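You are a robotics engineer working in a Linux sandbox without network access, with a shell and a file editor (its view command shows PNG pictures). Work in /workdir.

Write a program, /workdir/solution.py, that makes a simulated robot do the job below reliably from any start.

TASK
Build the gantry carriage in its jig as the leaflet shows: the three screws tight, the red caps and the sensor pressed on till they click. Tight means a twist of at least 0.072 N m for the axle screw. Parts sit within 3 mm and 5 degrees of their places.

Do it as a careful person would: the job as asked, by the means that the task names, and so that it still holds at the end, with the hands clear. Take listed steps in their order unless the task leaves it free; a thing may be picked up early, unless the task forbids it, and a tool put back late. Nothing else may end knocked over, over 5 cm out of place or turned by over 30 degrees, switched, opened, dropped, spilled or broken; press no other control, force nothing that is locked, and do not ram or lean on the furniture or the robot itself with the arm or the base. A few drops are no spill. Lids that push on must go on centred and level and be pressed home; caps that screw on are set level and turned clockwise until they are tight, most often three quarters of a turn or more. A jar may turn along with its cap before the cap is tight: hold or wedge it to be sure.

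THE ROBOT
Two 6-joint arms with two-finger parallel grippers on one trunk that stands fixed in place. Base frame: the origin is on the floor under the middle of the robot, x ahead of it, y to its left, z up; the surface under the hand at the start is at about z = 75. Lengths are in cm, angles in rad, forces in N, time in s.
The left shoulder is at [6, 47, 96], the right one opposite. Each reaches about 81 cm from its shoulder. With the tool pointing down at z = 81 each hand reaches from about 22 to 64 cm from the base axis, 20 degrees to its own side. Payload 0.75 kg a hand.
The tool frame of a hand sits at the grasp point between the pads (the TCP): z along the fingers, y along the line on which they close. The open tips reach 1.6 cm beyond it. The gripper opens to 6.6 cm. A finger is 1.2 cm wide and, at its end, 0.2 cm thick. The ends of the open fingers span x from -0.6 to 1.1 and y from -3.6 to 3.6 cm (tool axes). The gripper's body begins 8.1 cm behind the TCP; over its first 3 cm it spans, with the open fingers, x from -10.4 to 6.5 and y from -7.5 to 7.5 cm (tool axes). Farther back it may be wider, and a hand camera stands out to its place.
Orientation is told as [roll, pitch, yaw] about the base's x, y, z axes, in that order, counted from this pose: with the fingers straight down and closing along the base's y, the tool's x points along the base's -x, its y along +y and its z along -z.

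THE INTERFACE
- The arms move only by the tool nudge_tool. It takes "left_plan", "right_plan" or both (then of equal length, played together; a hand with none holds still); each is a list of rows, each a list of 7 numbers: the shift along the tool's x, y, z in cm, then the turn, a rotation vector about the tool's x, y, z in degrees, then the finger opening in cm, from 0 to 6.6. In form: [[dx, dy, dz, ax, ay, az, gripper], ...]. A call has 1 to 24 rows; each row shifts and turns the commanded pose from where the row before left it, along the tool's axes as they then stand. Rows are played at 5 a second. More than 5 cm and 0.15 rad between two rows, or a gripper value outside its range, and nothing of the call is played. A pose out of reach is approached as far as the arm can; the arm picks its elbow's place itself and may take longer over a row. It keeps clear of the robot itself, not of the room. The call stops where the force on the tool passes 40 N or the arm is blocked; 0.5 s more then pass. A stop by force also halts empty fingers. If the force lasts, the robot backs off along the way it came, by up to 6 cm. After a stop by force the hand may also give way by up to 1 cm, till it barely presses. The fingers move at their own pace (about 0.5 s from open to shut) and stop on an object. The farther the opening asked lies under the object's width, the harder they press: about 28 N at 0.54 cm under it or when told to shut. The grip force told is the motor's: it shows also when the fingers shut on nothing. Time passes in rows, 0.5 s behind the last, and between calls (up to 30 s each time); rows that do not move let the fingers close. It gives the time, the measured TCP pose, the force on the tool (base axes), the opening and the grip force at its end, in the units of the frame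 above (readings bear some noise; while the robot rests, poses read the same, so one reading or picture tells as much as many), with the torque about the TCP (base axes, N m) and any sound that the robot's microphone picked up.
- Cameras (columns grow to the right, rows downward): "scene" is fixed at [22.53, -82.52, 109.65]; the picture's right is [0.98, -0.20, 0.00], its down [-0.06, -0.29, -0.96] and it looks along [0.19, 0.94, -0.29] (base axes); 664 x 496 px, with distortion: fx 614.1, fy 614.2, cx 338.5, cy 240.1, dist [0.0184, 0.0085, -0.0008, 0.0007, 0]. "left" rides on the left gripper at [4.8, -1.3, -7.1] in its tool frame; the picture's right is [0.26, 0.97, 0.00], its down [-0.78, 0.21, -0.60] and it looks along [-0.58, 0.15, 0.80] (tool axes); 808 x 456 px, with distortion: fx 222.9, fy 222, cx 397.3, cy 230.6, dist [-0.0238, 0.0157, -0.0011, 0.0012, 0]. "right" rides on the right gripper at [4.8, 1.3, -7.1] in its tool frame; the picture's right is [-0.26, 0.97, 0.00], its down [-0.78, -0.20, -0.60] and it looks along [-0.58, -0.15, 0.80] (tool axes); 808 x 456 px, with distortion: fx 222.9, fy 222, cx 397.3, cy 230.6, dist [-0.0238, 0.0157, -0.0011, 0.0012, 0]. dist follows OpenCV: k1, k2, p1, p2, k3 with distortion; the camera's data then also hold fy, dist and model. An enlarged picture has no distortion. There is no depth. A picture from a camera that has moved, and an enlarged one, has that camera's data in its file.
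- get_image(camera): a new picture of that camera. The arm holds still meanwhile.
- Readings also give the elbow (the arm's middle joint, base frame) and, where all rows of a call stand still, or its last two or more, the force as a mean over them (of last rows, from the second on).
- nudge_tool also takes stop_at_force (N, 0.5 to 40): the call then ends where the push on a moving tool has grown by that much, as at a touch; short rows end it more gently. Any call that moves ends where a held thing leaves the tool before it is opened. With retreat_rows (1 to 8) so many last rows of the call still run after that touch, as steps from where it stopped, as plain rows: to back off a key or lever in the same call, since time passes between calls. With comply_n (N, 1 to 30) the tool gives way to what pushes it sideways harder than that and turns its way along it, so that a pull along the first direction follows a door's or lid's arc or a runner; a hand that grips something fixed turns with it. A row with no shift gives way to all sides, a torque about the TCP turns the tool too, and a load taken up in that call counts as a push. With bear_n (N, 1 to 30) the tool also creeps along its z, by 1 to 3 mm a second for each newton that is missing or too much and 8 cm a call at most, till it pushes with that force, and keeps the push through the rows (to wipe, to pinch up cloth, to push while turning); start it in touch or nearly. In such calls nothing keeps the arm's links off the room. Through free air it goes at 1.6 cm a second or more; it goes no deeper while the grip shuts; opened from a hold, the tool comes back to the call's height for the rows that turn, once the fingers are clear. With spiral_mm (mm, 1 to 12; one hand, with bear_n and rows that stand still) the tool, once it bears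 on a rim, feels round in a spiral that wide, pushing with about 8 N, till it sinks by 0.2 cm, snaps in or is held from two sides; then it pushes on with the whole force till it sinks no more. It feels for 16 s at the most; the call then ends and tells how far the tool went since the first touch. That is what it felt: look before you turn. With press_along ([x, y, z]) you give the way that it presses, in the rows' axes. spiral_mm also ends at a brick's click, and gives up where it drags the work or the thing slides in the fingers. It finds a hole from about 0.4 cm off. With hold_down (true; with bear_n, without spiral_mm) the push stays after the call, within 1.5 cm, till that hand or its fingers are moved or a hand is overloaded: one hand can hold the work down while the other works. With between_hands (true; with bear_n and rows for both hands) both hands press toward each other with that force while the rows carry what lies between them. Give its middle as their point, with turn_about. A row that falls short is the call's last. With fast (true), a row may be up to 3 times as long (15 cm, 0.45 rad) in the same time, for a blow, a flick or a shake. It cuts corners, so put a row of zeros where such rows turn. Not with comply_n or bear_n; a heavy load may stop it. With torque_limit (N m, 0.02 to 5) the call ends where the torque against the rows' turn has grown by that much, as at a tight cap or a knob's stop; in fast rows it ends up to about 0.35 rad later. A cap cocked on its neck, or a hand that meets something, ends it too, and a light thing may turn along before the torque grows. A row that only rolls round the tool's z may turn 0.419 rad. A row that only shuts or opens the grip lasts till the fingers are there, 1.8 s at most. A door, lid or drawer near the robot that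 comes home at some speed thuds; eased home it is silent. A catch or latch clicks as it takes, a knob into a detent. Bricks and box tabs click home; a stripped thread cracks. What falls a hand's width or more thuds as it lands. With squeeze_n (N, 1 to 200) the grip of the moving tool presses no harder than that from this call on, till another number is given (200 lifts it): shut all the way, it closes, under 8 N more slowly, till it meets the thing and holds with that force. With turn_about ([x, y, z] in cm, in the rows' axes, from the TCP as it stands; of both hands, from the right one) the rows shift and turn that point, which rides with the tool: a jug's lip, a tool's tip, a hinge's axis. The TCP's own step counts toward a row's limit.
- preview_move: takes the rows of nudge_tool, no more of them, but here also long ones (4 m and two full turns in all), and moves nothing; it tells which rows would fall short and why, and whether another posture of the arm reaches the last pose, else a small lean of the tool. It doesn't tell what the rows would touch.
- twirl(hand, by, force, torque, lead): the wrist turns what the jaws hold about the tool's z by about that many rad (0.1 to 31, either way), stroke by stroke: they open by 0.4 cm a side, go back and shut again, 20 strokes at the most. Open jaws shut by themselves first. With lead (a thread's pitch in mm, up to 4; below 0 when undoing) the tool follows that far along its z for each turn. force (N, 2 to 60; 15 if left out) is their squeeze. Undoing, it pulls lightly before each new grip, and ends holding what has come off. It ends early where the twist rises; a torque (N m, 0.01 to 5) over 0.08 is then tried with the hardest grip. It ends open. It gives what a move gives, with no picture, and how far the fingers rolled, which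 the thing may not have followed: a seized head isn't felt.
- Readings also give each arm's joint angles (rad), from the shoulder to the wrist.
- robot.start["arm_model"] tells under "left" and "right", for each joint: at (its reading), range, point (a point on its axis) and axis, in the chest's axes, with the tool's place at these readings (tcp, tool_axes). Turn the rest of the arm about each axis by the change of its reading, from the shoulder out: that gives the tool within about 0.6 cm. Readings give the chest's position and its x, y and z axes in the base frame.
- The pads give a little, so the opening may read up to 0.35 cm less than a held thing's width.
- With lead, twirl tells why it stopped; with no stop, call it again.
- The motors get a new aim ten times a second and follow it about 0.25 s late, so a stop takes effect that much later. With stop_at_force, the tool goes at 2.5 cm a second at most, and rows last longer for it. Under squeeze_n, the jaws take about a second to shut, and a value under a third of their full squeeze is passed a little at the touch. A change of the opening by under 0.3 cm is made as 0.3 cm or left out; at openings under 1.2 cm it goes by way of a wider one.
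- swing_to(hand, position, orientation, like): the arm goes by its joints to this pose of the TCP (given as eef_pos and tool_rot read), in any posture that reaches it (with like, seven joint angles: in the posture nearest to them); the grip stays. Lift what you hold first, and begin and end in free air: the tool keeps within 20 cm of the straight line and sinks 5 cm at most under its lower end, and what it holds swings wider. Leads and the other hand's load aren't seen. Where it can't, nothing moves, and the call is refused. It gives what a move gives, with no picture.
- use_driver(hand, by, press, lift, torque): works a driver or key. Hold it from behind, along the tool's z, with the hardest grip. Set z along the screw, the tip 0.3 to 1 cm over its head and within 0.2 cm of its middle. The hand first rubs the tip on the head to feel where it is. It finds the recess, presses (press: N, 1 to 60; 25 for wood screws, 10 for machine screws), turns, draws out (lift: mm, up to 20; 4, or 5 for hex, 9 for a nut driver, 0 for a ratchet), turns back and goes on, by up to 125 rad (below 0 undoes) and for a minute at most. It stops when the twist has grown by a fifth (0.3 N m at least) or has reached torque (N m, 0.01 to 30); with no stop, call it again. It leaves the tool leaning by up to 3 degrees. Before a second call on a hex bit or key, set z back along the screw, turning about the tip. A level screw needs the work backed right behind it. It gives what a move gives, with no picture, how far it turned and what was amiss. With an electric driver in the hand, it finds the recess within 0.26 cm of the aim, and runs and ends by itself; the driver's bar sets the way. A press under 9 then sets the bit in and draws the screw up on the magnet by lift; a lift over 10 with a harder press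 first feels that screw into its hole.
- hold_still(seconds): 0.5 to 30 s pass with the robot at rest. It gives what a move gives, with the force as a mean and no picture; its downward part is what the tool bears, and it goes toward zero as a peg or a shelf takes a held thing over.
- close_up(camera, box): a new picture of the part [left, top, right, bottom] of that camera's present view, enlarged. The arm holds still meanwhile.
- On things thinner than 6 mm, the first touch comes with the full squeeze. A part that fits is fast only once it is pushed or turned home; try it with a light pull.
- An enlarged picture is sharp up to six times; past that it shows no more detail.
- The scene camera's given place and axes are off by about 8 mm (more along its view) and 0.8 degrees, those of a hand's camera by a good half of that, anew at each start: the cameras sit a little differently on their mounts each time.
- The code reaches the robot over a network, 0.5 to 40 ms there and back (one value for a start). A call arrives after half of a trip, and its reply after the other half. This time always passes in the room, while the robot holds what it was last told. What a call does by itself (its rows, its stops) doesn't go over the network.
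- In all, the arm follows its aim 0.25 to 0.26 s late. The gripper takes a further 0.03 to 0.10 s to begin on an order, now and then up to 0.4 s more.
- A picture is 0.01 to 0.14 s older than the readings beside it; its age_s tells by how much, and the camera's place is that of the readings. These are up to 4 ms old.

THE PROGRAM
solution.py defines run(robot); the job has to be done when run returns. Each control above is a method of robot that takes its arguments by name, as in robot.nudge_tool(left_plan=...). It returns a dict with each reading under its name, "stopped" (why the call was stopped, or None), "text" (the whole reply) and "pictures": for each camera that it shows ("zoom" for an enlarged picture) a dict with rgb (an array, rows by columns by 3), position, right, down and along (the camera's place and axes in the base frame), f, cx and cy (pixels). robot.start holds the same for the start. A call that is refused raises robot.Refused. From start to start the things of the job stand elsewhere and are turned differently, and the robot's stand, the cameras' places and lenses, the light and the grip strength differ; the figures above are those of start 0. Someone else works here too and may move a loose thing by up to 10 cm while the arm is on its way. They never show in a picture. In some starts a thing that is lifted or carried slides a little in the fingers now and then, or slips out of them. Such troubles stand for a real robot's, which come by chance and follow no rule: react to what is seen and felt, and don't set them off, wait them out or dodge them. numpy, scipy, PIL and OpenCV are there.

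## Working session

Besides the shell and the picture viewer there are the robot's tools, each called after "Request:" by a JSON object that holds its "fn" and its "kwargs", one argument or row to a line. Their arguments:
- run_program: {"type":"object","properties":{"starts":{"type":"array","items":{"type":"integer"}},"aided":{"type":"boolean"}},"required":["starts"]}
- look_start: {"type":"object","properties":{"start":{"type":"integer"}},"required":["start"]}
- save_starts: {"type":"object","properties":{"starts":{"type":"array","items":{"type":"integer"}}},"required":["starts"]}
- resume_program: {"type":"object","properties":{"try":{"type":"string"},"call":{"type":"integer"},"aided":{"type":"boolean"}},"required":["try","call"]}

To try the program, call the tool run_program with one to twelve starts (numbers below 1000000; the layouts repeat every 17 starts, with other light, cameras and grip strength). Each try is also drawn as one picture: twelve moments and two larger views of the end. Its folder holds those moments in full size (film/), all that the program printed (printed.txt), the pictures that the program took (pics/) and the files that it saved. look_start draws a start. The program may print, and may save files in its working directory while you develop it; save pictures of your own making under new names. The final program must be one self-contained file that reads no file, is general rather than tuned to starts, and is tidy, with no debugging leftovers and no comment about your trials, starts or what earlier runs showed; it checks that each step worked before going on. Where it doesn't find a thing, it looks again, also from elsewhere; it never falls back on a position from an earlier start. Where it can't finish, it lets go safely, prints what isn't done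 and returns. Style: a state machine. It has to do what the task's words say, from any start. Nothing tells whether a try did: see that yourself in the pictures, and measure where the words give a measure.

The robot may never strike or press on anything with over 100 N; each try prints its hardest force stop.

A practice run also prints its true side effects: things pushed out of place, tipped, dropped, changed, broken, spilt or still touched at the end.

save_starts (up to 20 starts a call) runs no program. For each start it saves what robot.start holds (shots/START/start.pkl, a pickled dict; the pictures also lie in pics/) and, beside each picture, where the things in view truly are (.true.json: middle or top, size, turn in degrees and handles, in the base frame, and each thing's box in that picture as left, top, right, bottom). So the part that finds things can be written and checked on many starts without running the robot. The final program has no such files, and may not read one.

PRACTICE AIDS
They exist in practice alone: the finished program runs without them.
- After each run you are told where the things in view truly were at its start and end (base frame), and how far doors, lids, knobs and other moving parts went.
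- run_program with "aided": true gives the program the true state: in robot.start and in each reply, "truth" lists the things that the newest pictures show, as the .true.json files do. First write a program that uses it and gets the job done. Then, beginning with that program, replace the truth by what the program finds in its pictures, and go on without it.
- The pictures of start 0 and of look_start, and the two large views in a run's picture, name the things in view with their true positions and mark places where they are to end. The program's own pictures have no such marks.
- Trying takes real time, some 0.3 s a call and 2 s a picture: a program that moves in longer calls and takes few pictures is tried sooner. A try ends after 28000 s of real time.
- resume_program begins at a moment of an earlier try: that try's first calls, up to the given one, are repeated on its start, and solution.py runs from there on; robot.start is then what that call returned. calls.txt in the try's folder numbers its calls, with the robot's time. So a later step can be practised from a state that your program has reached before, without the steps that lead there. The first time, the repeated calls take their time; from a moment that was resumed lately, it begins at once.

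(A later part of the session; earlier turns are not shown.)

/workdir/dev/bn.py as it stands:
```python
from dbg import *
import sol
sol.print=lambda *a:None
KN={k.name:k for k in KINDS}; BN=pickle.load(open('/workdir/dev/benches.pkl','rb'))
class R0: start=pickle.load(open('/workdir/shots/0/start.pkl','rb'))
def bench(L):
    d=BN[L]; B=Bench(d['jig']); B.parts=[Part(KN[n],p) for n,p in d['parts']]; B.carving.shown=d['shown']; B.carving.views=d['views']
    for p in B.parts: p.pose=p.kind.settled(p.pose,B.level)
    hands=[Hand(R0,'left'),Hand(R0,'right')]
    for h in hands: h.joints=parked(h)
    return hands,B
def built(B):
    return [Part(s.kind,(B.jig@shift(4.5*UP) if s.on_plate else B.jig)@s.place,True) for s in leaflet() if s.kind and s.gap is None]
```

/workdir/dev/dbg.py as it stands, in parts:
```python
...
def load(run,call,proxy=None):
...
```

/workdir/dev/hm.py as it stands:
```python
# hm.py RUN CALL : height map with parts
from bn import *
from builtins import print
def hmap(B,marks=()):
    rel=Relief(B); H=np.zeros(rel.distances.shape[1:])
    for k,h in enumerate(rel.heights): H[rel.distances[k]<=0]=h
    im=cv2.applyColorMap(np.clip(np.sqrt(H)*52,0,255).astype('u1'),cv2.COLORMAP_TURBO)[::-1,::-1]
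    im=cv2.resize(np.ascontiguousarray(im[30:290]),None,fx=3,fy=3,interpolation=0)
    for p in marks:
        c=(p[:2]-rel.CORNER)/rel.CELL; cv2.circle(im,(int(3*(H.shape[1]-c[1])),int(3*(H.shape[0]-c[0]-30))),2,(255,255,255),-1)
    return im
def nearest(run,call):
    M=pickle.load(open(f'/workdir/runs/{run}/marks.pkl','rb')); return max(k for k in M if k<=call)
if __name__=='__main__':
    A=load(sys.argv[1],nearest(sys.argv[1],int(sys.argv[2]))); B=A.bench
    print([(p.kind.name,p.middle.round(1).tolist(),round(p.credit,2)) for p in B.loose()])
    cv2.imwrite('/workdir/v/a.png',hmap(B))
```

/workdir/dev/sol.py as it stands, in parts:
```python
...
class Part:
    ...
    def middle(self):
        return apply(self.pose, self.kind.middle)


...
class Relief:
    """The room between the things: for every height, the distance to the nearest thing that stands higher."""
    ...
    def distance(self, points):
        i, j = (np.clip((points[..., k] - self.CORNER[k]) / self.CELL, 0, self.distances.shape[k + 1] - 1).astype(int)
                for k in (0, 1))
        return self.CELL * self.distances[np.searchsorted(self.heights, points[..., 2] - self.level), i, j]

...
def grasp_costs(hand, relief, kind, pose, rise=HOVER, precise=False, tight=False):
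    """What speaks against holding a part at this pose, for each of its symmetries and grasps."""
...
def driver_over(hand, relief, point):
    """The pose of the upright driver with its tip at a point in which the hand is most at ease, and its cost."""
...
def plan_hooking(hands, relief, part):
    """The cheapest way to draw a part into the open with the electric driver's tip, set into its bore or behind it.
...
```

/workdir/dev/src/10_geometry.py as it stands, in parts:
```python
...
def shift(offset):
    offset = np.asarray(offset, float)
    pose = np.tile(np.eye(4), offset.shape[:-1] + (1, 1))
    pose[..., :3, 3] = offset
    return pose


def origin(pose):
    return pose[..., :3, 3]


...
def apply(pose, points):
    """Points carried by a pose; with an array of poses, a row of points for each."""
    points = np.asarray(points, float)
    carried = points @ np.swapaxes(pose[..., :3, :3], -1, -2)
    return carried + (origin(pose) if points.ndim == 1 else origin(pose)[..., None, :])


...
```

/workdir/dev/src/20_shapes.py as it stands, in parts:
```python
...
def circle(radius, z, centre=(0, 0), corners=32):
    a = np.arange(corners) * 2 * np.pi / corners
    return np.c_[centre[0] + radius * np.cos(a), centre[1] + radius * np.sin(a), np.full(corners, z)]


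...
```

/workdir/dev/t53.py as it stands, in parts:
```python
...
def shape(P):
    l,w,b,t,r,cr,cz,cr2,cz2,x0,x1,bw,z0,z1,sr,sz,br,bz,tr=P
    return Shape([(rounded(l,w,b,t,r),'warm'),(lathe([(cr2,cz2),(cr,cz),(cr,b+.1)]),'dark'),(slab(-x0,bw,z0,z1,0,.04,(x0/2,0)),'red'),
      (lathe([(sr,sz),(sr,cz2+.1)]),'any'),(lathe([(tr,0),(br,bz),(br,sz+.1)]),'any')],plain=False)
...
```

```bash
cd /workdir/dev; sed -n '/RELAY rough/,/^SET_DOWN/p' ../runs/064_start237/log.txt | cut -c1-150; python3 hm.py 064_start237 130
```

```text
    move right axle screw RELAY rough 28.6 [62.31 -3.57 75.28] [ 38.02 -19.79  75.28] tilts [52, 52]
APPROACH call 146 t 151.5 w 195 
      way [[29.0, -45.0, 103.0], [47.0, -3.0, 89.0], [63.0, -3.0, 80.0]] 3.5
      pic #62
      pic #63
    edges 0.76 [ 2.95  0.77 -1.91]
    located 0.86 [ 0.3   1.19 -1.91]
    edges 0.76 [ 3.04  0.75 -1.91]
      step [ 0.56 -2.75 -1.3 ] [-0.26 -0.   -0.16] None [-10.2  -9.4   4.9]
      step [ 0.43 -2.06  0.33] [-0.08 -0.22 -0.18] None [ 3.   3.7 -3.6]
      step [-0.39 -0.33 -0.42] [ 0.08 -0.2   0.25] None [ 2.3  2.5 -1.7]
      pic #64
    edges 0.86 [-0.58 -0.9   0.42]
    located 0.86 [-0.52 -0.05  0.42]
    edges 0.86 [ 3.93  0.94 -1.48]
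PICK call 156 t 171.0 w 210 
      step [ 1.19 -2.63 -2.24] [-0.29  0.27 -0.38] None [-4.3 -4.3  2.7]
      step [-0.54 -1.67 -1.14] [-0.87  0.04 -0.45] None [ 7.7  8.  -4.1]
      step [1.23 1.36 2.98] [ 0.04 -0.55 -0.31] None [-0.9  1.  -2.6]
      step [ 1.07  0.31 -1.41] [-0.79  0.25 -0.25] 5 [-1.8 -0.9 10.8]
      step [ 0.91  0.15 -2.62] [-0.47  0.1  -0.42] 5 [-8.8 -8.6 10.5]
    felt 0.10 [ 0.91  0.15 -1.04]
      step [-0.42  0.58  1.95] [ 0.12  0.1  -0.1 ] 0 [10.5 10.4 -7.4]
      step [-0.33 -0.07 -5.51] [-0.28  0.1  -0.15] 0 [11.7 11.1 -6.5]
      step [-0.1  -0.43 -2.52] [-0.86  0.66 -0.19] 0 [-0.5 -0.7  3.3]
      step [ 0.97 -0.41 -0.01] [-0.41  0.16 -0.34] 0 [-10.7 -10.2   4.6]
      step [ 1.13 -0.82 -0.43] [ 0.03  0.01 -0.11] 4.260096533574874 [-10.1  -7.5  11.6]
    gripped 0.76 [-3.15 -1.54  2.55]
SET_DOWN call 169 t 182.5 w 221 Traceback (most recent call last):
  File "/workdir/dev/hm.py", line 15, in <module>
    A=load(sys.argv[1],nearest(sys.argv[1],int(sys.argv[2]))); B=A.bench
                       ~~~~~~~^^^^^^^^^^^^^^^^^^^^^^^^^^^^^^
  File "/workdir/dev/hm.py", line 13, in nearest
    M=pickle.load(open(f'/workdir/runs/{run}/marks.pkl','rb')); return max(k for k in M if k<=call)
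                                                                       ~~~^^^^^^^^^^^^^^^^^^^^^^^^^
ValueError: max() iterable argument is empty
```

View /workdir/v/a.png

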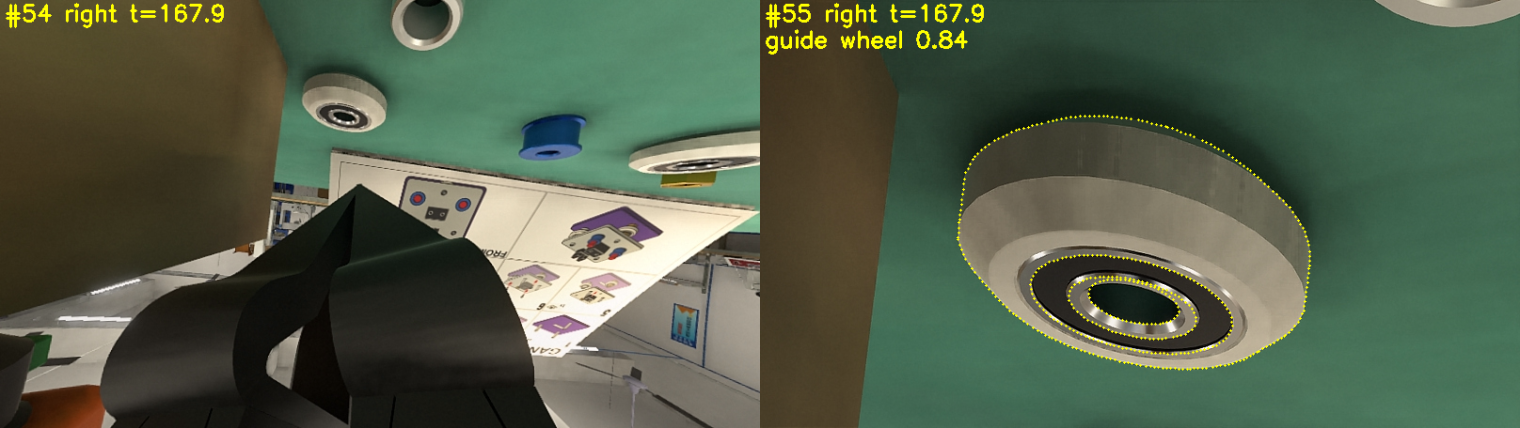

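```bash
cd /workdir/dev; python3 hm.py 064_start237 146; cat > t86.py <<'E'
from hm import *
from builtins import print
A=load('064_start237',146); B=A.bench; part=A.part; relief=Relief(B,part); hand=A.hands[1]
print(part.pose)
m=plan_hooking(A.hands,relief,part); print(m.cost,origin(m.source),origin(m.target))
foot=np.r_[part.middle[:2],relief.level+.2]
for d in circle(1,0,corners=16):
    rear=((apply(part.pose,SCREW.shape.points)-foot)@d).min(); tip=foot+(rear-.7)*d
    out='%.1f '%driver_over(hand,relief,tip)[1]
    for L in range(1,11):
        way=L*d
        att,c=driver_over(hand,relief,tip+way); dist=relief.distance(foot+way)
        if dist<.9 : out+=' |blocked'; break
        if not np.isfinite(c): out+=' |reach'; break
        on=[min(grasp_costs(h,relief,CAP,shift(foot+way-.2*UP),tight=t).min() for h in A.hands) for t in (False,True)]
        out+=' %d:%.0f/%.0f/%.0f'%(L,c,*on)
    print(d[:2],out)
E
python3 t86.py
```

```text
[('hexagon spacer', [53.6, 21.1, 75.6], np.float32(0.98)), ('axle screw', [30.2, -10.6, 75.4], np.float64(0.96)), ('tool plate', [30.9, 24.9, 76.6], np.float32(0.94)), ('guide wheel', [57.7, 4.6, 75.6], np.float32(0.93)), ('axle screw', [32.1, -18.3, 75.4], np.float64(0.93)), ('home sensor', [42.3, -15.9, 75.8], np.float32(0.92)), ('round spacer', [47.5, 34.0, 75.6], np.float32(0.92)), ('idler cap', [41.4, -27.0, 75.6], np.float32(0.92)), ('axle screw', [63.1, -3.5, 75.4], np.float64(0.92)), ('idler cap', [43.5, -5.6, 75.6], np.float32(0.91)), ('round spacer', [41.6, 32.3, 75.6], np.float32(0.9)), ('guide wheel', [28.9, 13.9, 75.6], np.float32(0.89)), ('guide wheel', [47.0, 18.7, 75.6], np.float32(0.88)), ('hexagon spacer', [57.9, 24.0, 75.6], np.float32(0.88)), ('belt idler', [26.6, 3.1, 75.8], np.float32(0.83)), ('round spacer', [55.6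, 32.7, 75.6], np.float32(0.82)), ('round spacer', [30.7, 36.4, 75.6], np.float32(0.78)), ('belt idler', [29.5, -31.2, 75.8], np.float32(0.76))]
[[ 0.21 -0.05  0.98 62.31]
 [ 0.01  1.    0.05 -3.57]
 [-0.98  0.    0.21 75.28]
 [ 0.    0.    0.    1.  ]]
32.553867382771244 [62.31 -3.57 75.28] [57.66 -1.79 75.28]
[1. 0.] 2.0  1:3/inf/inf 2:4/inf/inf 3:5/inf/inf |blocked
[0.92 0.38] 2.0  1:2/inf/inf 2:2/inf/inf 3:3/inf/inf |blocked
[0.71 0.71] 2.0  1:3/inf/inf 2:2/inf/inf 3:3/inf/inf 4:3/inf/inf |blocked
[0.38 0.92] 2.1  1:3/inf/inf 2:3/inf/inf 3:3/inf/inf 4:3/inf/inf 5:3/inf/inf 6:4/inf/inf 7:5/inf/inf 8:6/inf/inf |blocked
[0. 1.] 4.4  1:3/inf/inf 2:2/inf/inf 3:2/inf/inf 4:3/inf/inf 5:3/inf/20 6:3/7/7 7:3/6/5 8:4/6/5 9:5/5/4 10:5/4/3
[-0.38  0.92] 6.2  1:3/inf/inf 2:2/inf/inf 3:2/inf/inf 4:2/7/7 5:2/6/6 6:2/7/5 7:3/7/5 |blocked
[-0.71  0.71] 5.3  1:3/inf/inf 2:2/inf/inf 3:2/inf/inf 4:2/7/7 5:2/6/6 6:2/7/5 7:2/inf/7 |blocked
[-0.92  0.38] 4.3  1:3/inf/inf 2:3/inf/21 3:2/inf/20 4:2/7/7 5:2/6/4 6:2/5/3 7:2/5/3 8:2/4/3 9:2/3/3 10:2/3/3
[-1.  0.] 5.0  1:4/inf/inf 2:3/inf/inf 3:2/inf/9 4:2/inf/6 5:2/4/4 6:2/4/3 7:2/4/3 8:2/3/2 9:1/2/2 10:1/3/2
[-0.92 -0.38] 3.3  1:2/inf/inf 2:3/inf/inf 3:2/inf/7 4:2/inf/6 5:2/inf/16 6:2/inf/inf 7:1/inf/11 8:1/inf/9 9:1/8/8 10:1/7/4
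[-0.71 -0.71] 3.3  1:2/inf/inf 2:3/inf/inf 3:2/inf/inf 4:2/inf/inf 5:2/inf/inf 6:2/inf/inf 7:1/inf/inf |blocked
[-0.38 -0.92] 2.5  1:2/inf/inf 2:2/inf/inf 3:2/inf/inf 4:2/inf/inf 5:2/inf/inf |blocked
[-0. -1.] 2.4  1:2/inf/inf 2:3/inf/inf 3:4/inf/inf 4:3/inf/inf 5:5/inf/inf 6:8/inf/inf 7:17/inf/inf 8:26/inf/inf 9:26/inf/inf 10:26/inf/inf
[ 0.38 -0.92] 2.3  1:3/inf/inf 2:4/inf/inf 3:12/inf/inf 4:10/inf/inf 5:17/inf/inf 6:21/inf/inf 7:26/inf/inf 8:26/inf/inf |blocked
[ 0.71 -0.71] 2.2  1:2/inf/inf 2:3/inf/inf 3:8/inf/inf 4:13/inf/inf |blocked
[ 0.92 -0.38] 2.1  1:3/inf/inf 2:3/inf/inf 3:4/inf/inf |blocked
```

View /workdir/v/a.png

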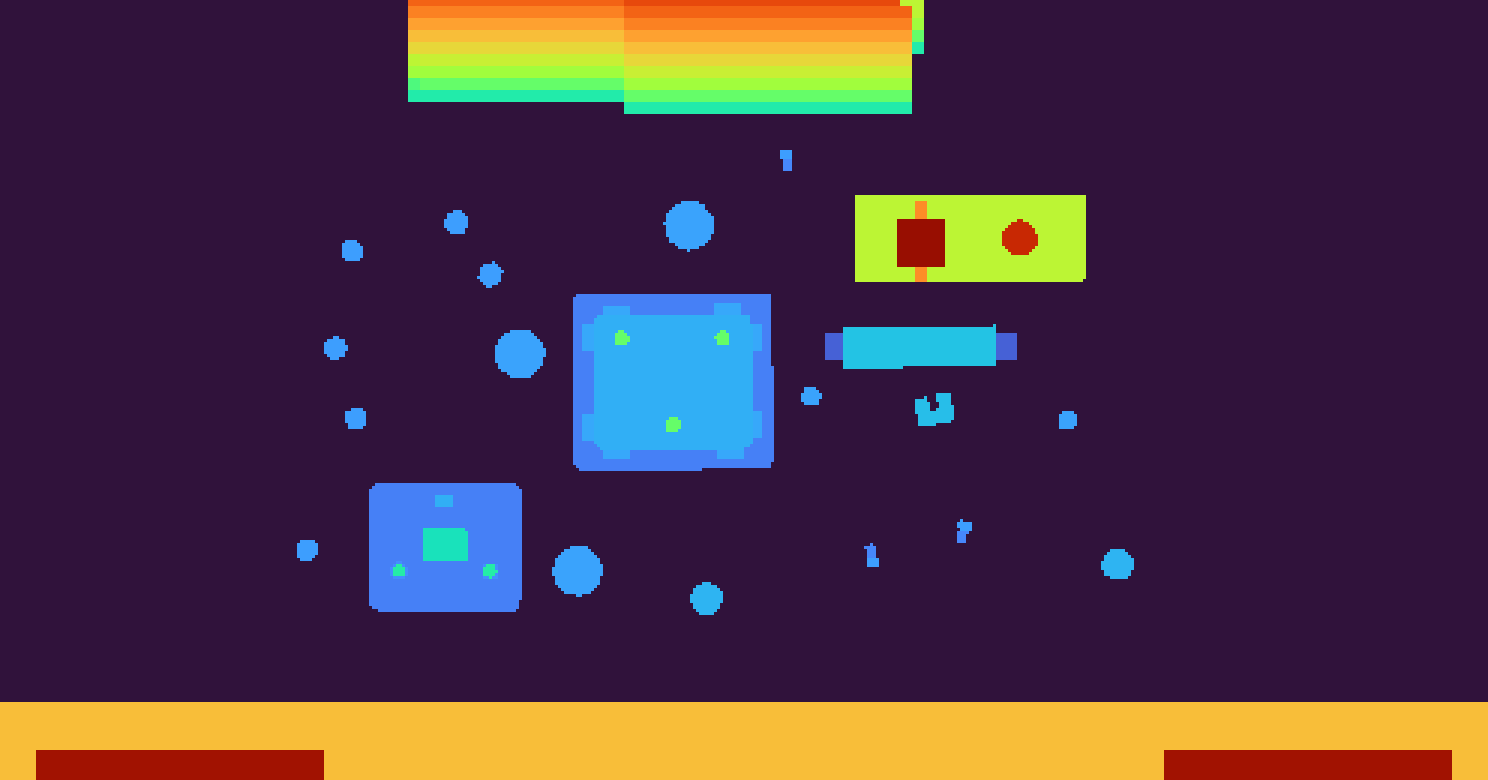

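```bash
cd /workdir; ls dev | head -100; wc -l dev/src/*.py; ls runs | tail -20
```

```text
__pycache__
an1.py
an2.py
an3.py
an4.py
an5.py
an6.py
bench.py
benches.pkl
bn.py
build.py
calib0.py
dbg.py
ed.py
edge.py
final_062.py
fix.py
geo.py
geo2.py
geo3.py
geo4.py
geo5.py
geo6.py
hm.py
img
kin.py
lg
m.py
m1.txt
m2.txt
mock.py
mont.py
off.py
p.py
p1.py
p10.py
p11.py
p12.py
p13.py
p14.py
p2.py
p20.py
p21.py
p22.py
p23.py
p24.py
p25.py
p26.py
p27.py
p28.py
p29.py
p3.py
p4.py
p5.py
p6.py
p7.py
p8.py
p9.py
plotq.py
reb.py
rect.py
rs
sc.py
sol.py
src
src_bak_0500
src_bak_051
src_bak_053
src_bak_057
src_bak_060
src_bak_061
src_bak_062
src_bak_064
src_bak_066
st.py
st2.py
t1.py
t10.py
t11.py
t12.py
t13.py
t14.py
t15.py
t16.py
t17.py
t18.py
t19.py
t2.py
t20.py
t21.py
t22.py
t23.py
t24.py
t25.py
t3.py
t30.py
t31.py
t32.py
t33.py
t34.py
   189 dev/src/10_geometry.py
   187 dev/src/20_shapes.py
   101 dev/src/25_kinds.py
   296 dev/src/30_pictures.py
   219 dev/src/40_hand.py
    62 dev/src/50_calibration.py
   183 dev/src/60_bench.py
    99 dev/src/65_room.py
   201 dev/src/70_plan.py
    85 dev/src/80_survey.py
    73 dev/src/85_steps.py
   694 dev/src/90_assembly.py
  2389 total
063_start191
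063_start193
063_start195
063_start196
063_start203
063_start220
064_start184
064_start187
064_start188
064_start190
064_start192
064_start194
064_start195
064_start197
064_start201
064_start208
064_start213
064_start237
065_start190
066_start190
```

```bash
cd /workdir; cat dev/src/70_plan.py
```

```text
# --------------------------------------------------------------------------------------- planning

GAP = 0.9  # how much wider than a part the fingers open
HOVER = 3.0
BRUSH = 0.45  # how much room may be lacking where there is no other way
RELAY_COST = 6.0
HOOK_COST = 12.0
AWKWARD = 9.0  # the cost from which on a part is hard to pick


class Purpose(Enum):
    FIT = auto()
    RELAY = auto()
    HOOK = auto()


@dataclass
class Move:
    """One carrying of a part: by which hand and grasp, from which pose to which."""
    hand: Hand
    part: Part
    grasp: Grasp
    source: np.ndarray
    target: np.ndarray
    purpose: Purpose
    cost: float


def grasp_costs(hand, relief, kind, pose, rise=HOVER, precise=False, tight=False):
    """What speaks against holding a part at this pose, for each of its symmetries and grasps."""
    tools = pose @ kind.symmetries[:, None] @ np.array([grasp.pose for grasp in kind.grasps])
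    costs = np.full(tools.shape[:2], np.inf)
    widths = np.array([grasp.width for grasp in kind.grasps])
    for width in np.unique(widths):
        rolls = tools[..., 2, 1] * (1 if width > 0 else 0.3)  # shut fingers need not be level
        chosen = (widths == width) & (abs(rolls) < 0.52) & (tools[..., 2, 2] < -0.57)
        tool = tools[chosen]
        postures = hand.arm.solve(tool)
        cost = np.maximum(hand.arm.strain(postures), hand.arm.strain(hand.arm.solve(lifted(tool, rise))))
        cost += 0.4 * (angle_between(tool[:, :3, 2], -UP) / deg(30)) ** 2 + 30 * rolls[chosen] ** 2
        cost += np.clip(norm((origin(tool) - hand.arm.shoulder)[:, :2], axis=1) / 15 - 3.3, 0, None) ** 2
        sight = apply(tool, TIP) - origin(tool @ hand.nominal_mount)
        cost += (0.8 if precise else 0.2) * (angle_between(sight, -UP) / deg(30)) ** 2
        if not precise:
            below = (invert(lifted(tool, rise)) @ np.r_[apply(pose, kind.middle), 1])[:, :3]
            cost += 3 * fingers(width + GAP).hides(origin(hand.nominal_mount), below, 0.05)
        reached = np.isfinite(cost)
        if reached.any():
            room = relief.room(hand, postures[reached], gripper_cloud(hand, width + GAP, tight))
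            narrowness = 3 * np.clip(1 - room / 1.1, 0, 1) ** 2 - 25 * np.minimum(room, 0)
            cost[reached] += np.where(room < -BRUSH * tight, np.inf, narrowness)
        costs[chosen] = np.where(reached, cost, np.inf)
    return costs + [grasp.cost for grasp in kind.grasps]


def pressing_grasp(hands, relief, kind, seat):
    """The hand, the opening and the tool's pose in the part's frame with which to press a part into its seat."""
    opening = {CAP: 0.0, SENSOR: 1.7}.get(kind, 1.25)
    grasps = [grasp for lean in LEANS
              for grasp in pinches(2 * kind.middle, opening - GAP, 0, [lean], offsets=[-0.35 * np.sign(lean)])]
    costs = np.array([grasp_costs(hand, relief, replace(kind, grasps=grasps), lifted(seat, 0.2)) for hand in hands])
    costs += np.abs(LEANS) / 8
    if not np.isfinite(costs.min()):
        raise Trouble(f'no hand has room to press the {kind.name}')
    h, symmetry, g = np.unravel_index(costs.argmin(), costs.shape)
    return hands[h], opening, kind.symmetries[symmetry] @ grasps[g].pose


def free_places(relief, kind, count=10):
    """Places on the bench, well apart, where there is room to set a part down."""
    places = lattice((28.5, 50), (-36, 36), (relief.level + 0.2,) * 2)[::2]
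    merit = np.minimum(relief.distance(places) - kind.radius, 5) - 0.02 * abs(places[:, 1])
    merit[relief.distance(places) < kind.radius + 1.5] = -np.inf
    for _ in range(count):
        if np.isfinite(merit.max()):
            place = places[merit.argmax()]
            merit[norm(places - place, axis=1) < 7] = -np.inf
            yield place - 0.2 * UP


def picking_costs(hands, relief, part, kind, tight=False):
    """What speaks against picking a part with each hand, symmetry and grasp of a kind. Failed attitudes count too."""
    costs = np.array([grasp_costs(hand, relief, kind, part.pose, tight=tight) for hand in hands])
    tools = part.pose @ kind.symmetries[:, None] @ np.array([grasp.pose for grasp in kind.grasps])
    for failed in part.failed_grasps:
        costs += 2.5 * np.exp(-3 * ((tools - failed)[..., :3, :3] ** 2).sum((2, 3)))
    return costs


def plan_move(hands, bench, part, seat, lead_in, relays):
    """The first move of the cheapest way to bring a part to its seat, if allowed by way of other places."""
    kind, relief = part.kind, Relief(bench, part)

    def costs_at(pose, rise=HOVER, precise=False):
        return np.array([grasp_costs(hand, relief, kind, pose, rise, precise) for hand in hands])

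    poses, costs, rest = [seat], [costs_at(seat, lead_in + 1.5, True)], np.zeros(1)
    if relays:
        for place, tip in itertools.product(free_places(relief, kind), kind.rests):
            for yaw in np.arange(0, 360, 30) if tip else np.arange(0, 360 / kind.folds, 20):
                poses.append(kind.lying(place, deg(yaw), tip))
                costs.append(costs_at(poses[-1]))
        rest = np.r_[0, np.full(len(poses) - 1, np.inf)]
    least = np.array(costs).min(2)
    for _ in range(2 * relays):
        onward = (least + rest[:, None, None]).min(0)
        rest[1:] = RELAY_COST + (least[1:] + onward).min((1, 2))
    picking = picking_costs(hands, relief, part, kind)
    totals = picking.min(1) + least + rest[:, None, None]
    node, h, g = np.unravel_index(totals.argmin(), totals.shape)
    source = part.pose @ kind.symmetries[picking[h, :, g].argmin()]
    target = poses[node] @ kind.symmetries[costs[node][h, :, g].argmin()]
    return Move(hands[h], part, kind.grasps[g], source, target, Purpose.RELAY if node else Purpose.FIT, totals.min())


def rough_grasps(part):
    """Grasps across a part from all sides, with the fingertips just off the mat. Square ones are best."""
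    if part.kind is PLATE:
        return PLATE.grasps
    points, grasps = apply(part.pose, lathe(HEAD) if part.kind is SCREW else part.kind.shape.points), []
    offsets = 0.32 * np.array(list(itertools.product((-1, 0, 1), (-1, 0, 1), (0,))))
    for angle in deg(np.arange(0, 360, 15)):
        side = turn(2, heading(part.pose[:3, 1]) - np.pi / 2 + angle)
        low, high = np.percentile(apply(invert(side), points), (0, 100), axis=0)
        width = np.ceil(5 * (high - low)[1] - 0.1) / 5
        tips = fingers(width + GAP, 0.02).points - TIP
        askew = {SCREW: 8 * np.tan(angle) ** 2,
                 SENSOR: 3 * np.sin(2 * angle) ** 2 + np.sin(angle) ** 2}.get(part.kind, 0)
        for pitch, roll in itertools.product(deg(np.arange(-54, 55, 3)), np.linspace(-0.42, 0.42, 5) / width):
            attitude = pointing(0, pitch, roll)
            height = low[2] + 0.1 - (tips @ attitude[2, :3]).min()
            place = np.r_[(low + high)[:2] / 2 + (0.25 * np.sin(pitch), 0), height]
            poses = invert(part.pose) @ side @ shift(place + offsets) @ attitude @ shift(-TIP)
            grasps += [Grasp(pose, width, askew + 4 * norm(offset), rough=True) for pose, offset in zip(poses, offsets)]
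    return grasps


def plan_clearing(hands, relief, part):
    """The cheapest move that takes a part from an awkward place to one where it is easy to pick."""
    kind = replace(part.kind, folds=1, grasps=rough_grasps(part))
    picking = picking_costs(hands, relief, part, kind, tight=True)[:, 0]
    best = picking.min(0).argsort()[:20]
    kind.grasps, picking = [kind.grasps[g] for g in best], picking[:, best]
    moves = [Move(hands[0], part, kind.grasps[0], part.pose, part.pose, Purpose.RELAY, np.inf)]
    for place, yaw in itertools.product(free_places(relief, part.kind), deg(np.arange(0, 360, 30))):
        target = shift(place * (1, 1, 0)) @ turn(2, yaw) @ shift(part.middle * (-1, -1, 0)) @ part.pose
        totals = picking + [grasp_costs(hand, relief, kind, target, tight=True)[0] for hand in hands]
        if totals.min() < min(move.cost for move in moves):
            h, g = np.unravel_index(totals.argmin(), totals.shape)
            onward = min(grasp_costs(hand, relief, part.kind, target).min() for hand in hands)
            moves.append(Move(hands[h], part, kind.grasps[g], part.pose, target, Purpose.RELAY, totals.min() + onward))
    return min(moves, key=lambda move: move.cost)


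def driver_over(hand, relief, point):
    """The pose of the upright driver with its tip at a point in which the hand is most at ease, and its cost."""
    grasp, turns = DRIVER.grasps[0], heading(point - hand.arm.shoulder) + deg(np.arange(-60, -9, 5))
    poses = shift(point) @ turn(2, turns)
    low, high = (hand.arm.solve(lifted(poses, height) @ grasp.pose) for height in (0, HOVER + 1))
    costs = np.maximum(hand.arm.strain(low), hand.arm.strain(high))
    reached = np.isfinite(costs)
    if reached.any():
        costs[reached] += 10 * np.clip(1 - relief.room(hand, low[reached], gripper_cloud(hand, grasp.width)), 0, None)
    return poses[costs.argmin()], costs.min()


def plan_hooking(hands, relief, part):
    """The cheapest way to draw a part into the open with the electric driver's tip, set into its bore or behind it.

    The grasp of this move is the driver's pose in the part's frame.
    """
    hand, kind, bored = hands[1], part.kind, part.kind.close_shape.bore is not None
    upright, foot = kind if len(kind.tips) == 1 else CAP, np.r_[part.middle[:2], relief.level + 0.2]
    moves = [Move(hand, part, None, part.pose, part.pose, Purpose.HOOK, np.inf)]
    for direction in circle(1, 0, corners=16):
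        rear = ((apply(part.pose, kind.shape.points) - foot) @ direction).min()
        tip = foot + (0.2 * UP if bored else (rear - 0.7) * direction)
        first, first_cost = driver_over(hand, relief, tip)
        grasp = Grasp(invert(part.pose) @ first, 0.0, first_cost)
        for way in np.outer(np.arange(1, 13 if bored else 6), direction) if relief.distance(tip) > 0.6 else ():
            last, last_cost = driver_over(hand, relief, tip + way)
            cost = max(first_cost, last_cost)
            if relief.distance(foot + way) < kind.radius or cost > HOOK_COST:
                break
            place = shift(foot + way - 0.2 * UP)
            onward = min(grasp_costs(other, relief, upright, place, tight=True).min() for other in hands)
            moves.append(Move(hand, part, grasp, part.pose, last @ invert(grasp.pose), Purpose.HOOK,
                              HOOK_COST * (1 if bored else 2) + cost + min(onward, 25) + max(4 - norm(way), 0)))
    return min(moves, key=lambda move: move.cost)


def plan_freeing(hands, bench, part):
    """Carries a part from an awkward place, or first a smaller obstacle beside it. Failing that, draws it out."""
    cluster = [other for other in bench.loose() if other is part or other.kind is not PLATE
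               and norm(other.middle - part.middle) < other.kind.radius + part.kind.radius + 0.3]
    move = min((plan_clearing(hands, Relief(bench, other), other) for other in cluster), key=lambda move: move.cost)
    if move.cost > HOOK_COST:
        return min(move, plan_hooking(hands, Relief(bench, part), part), key=lambda move: move.cost)
    return move
```

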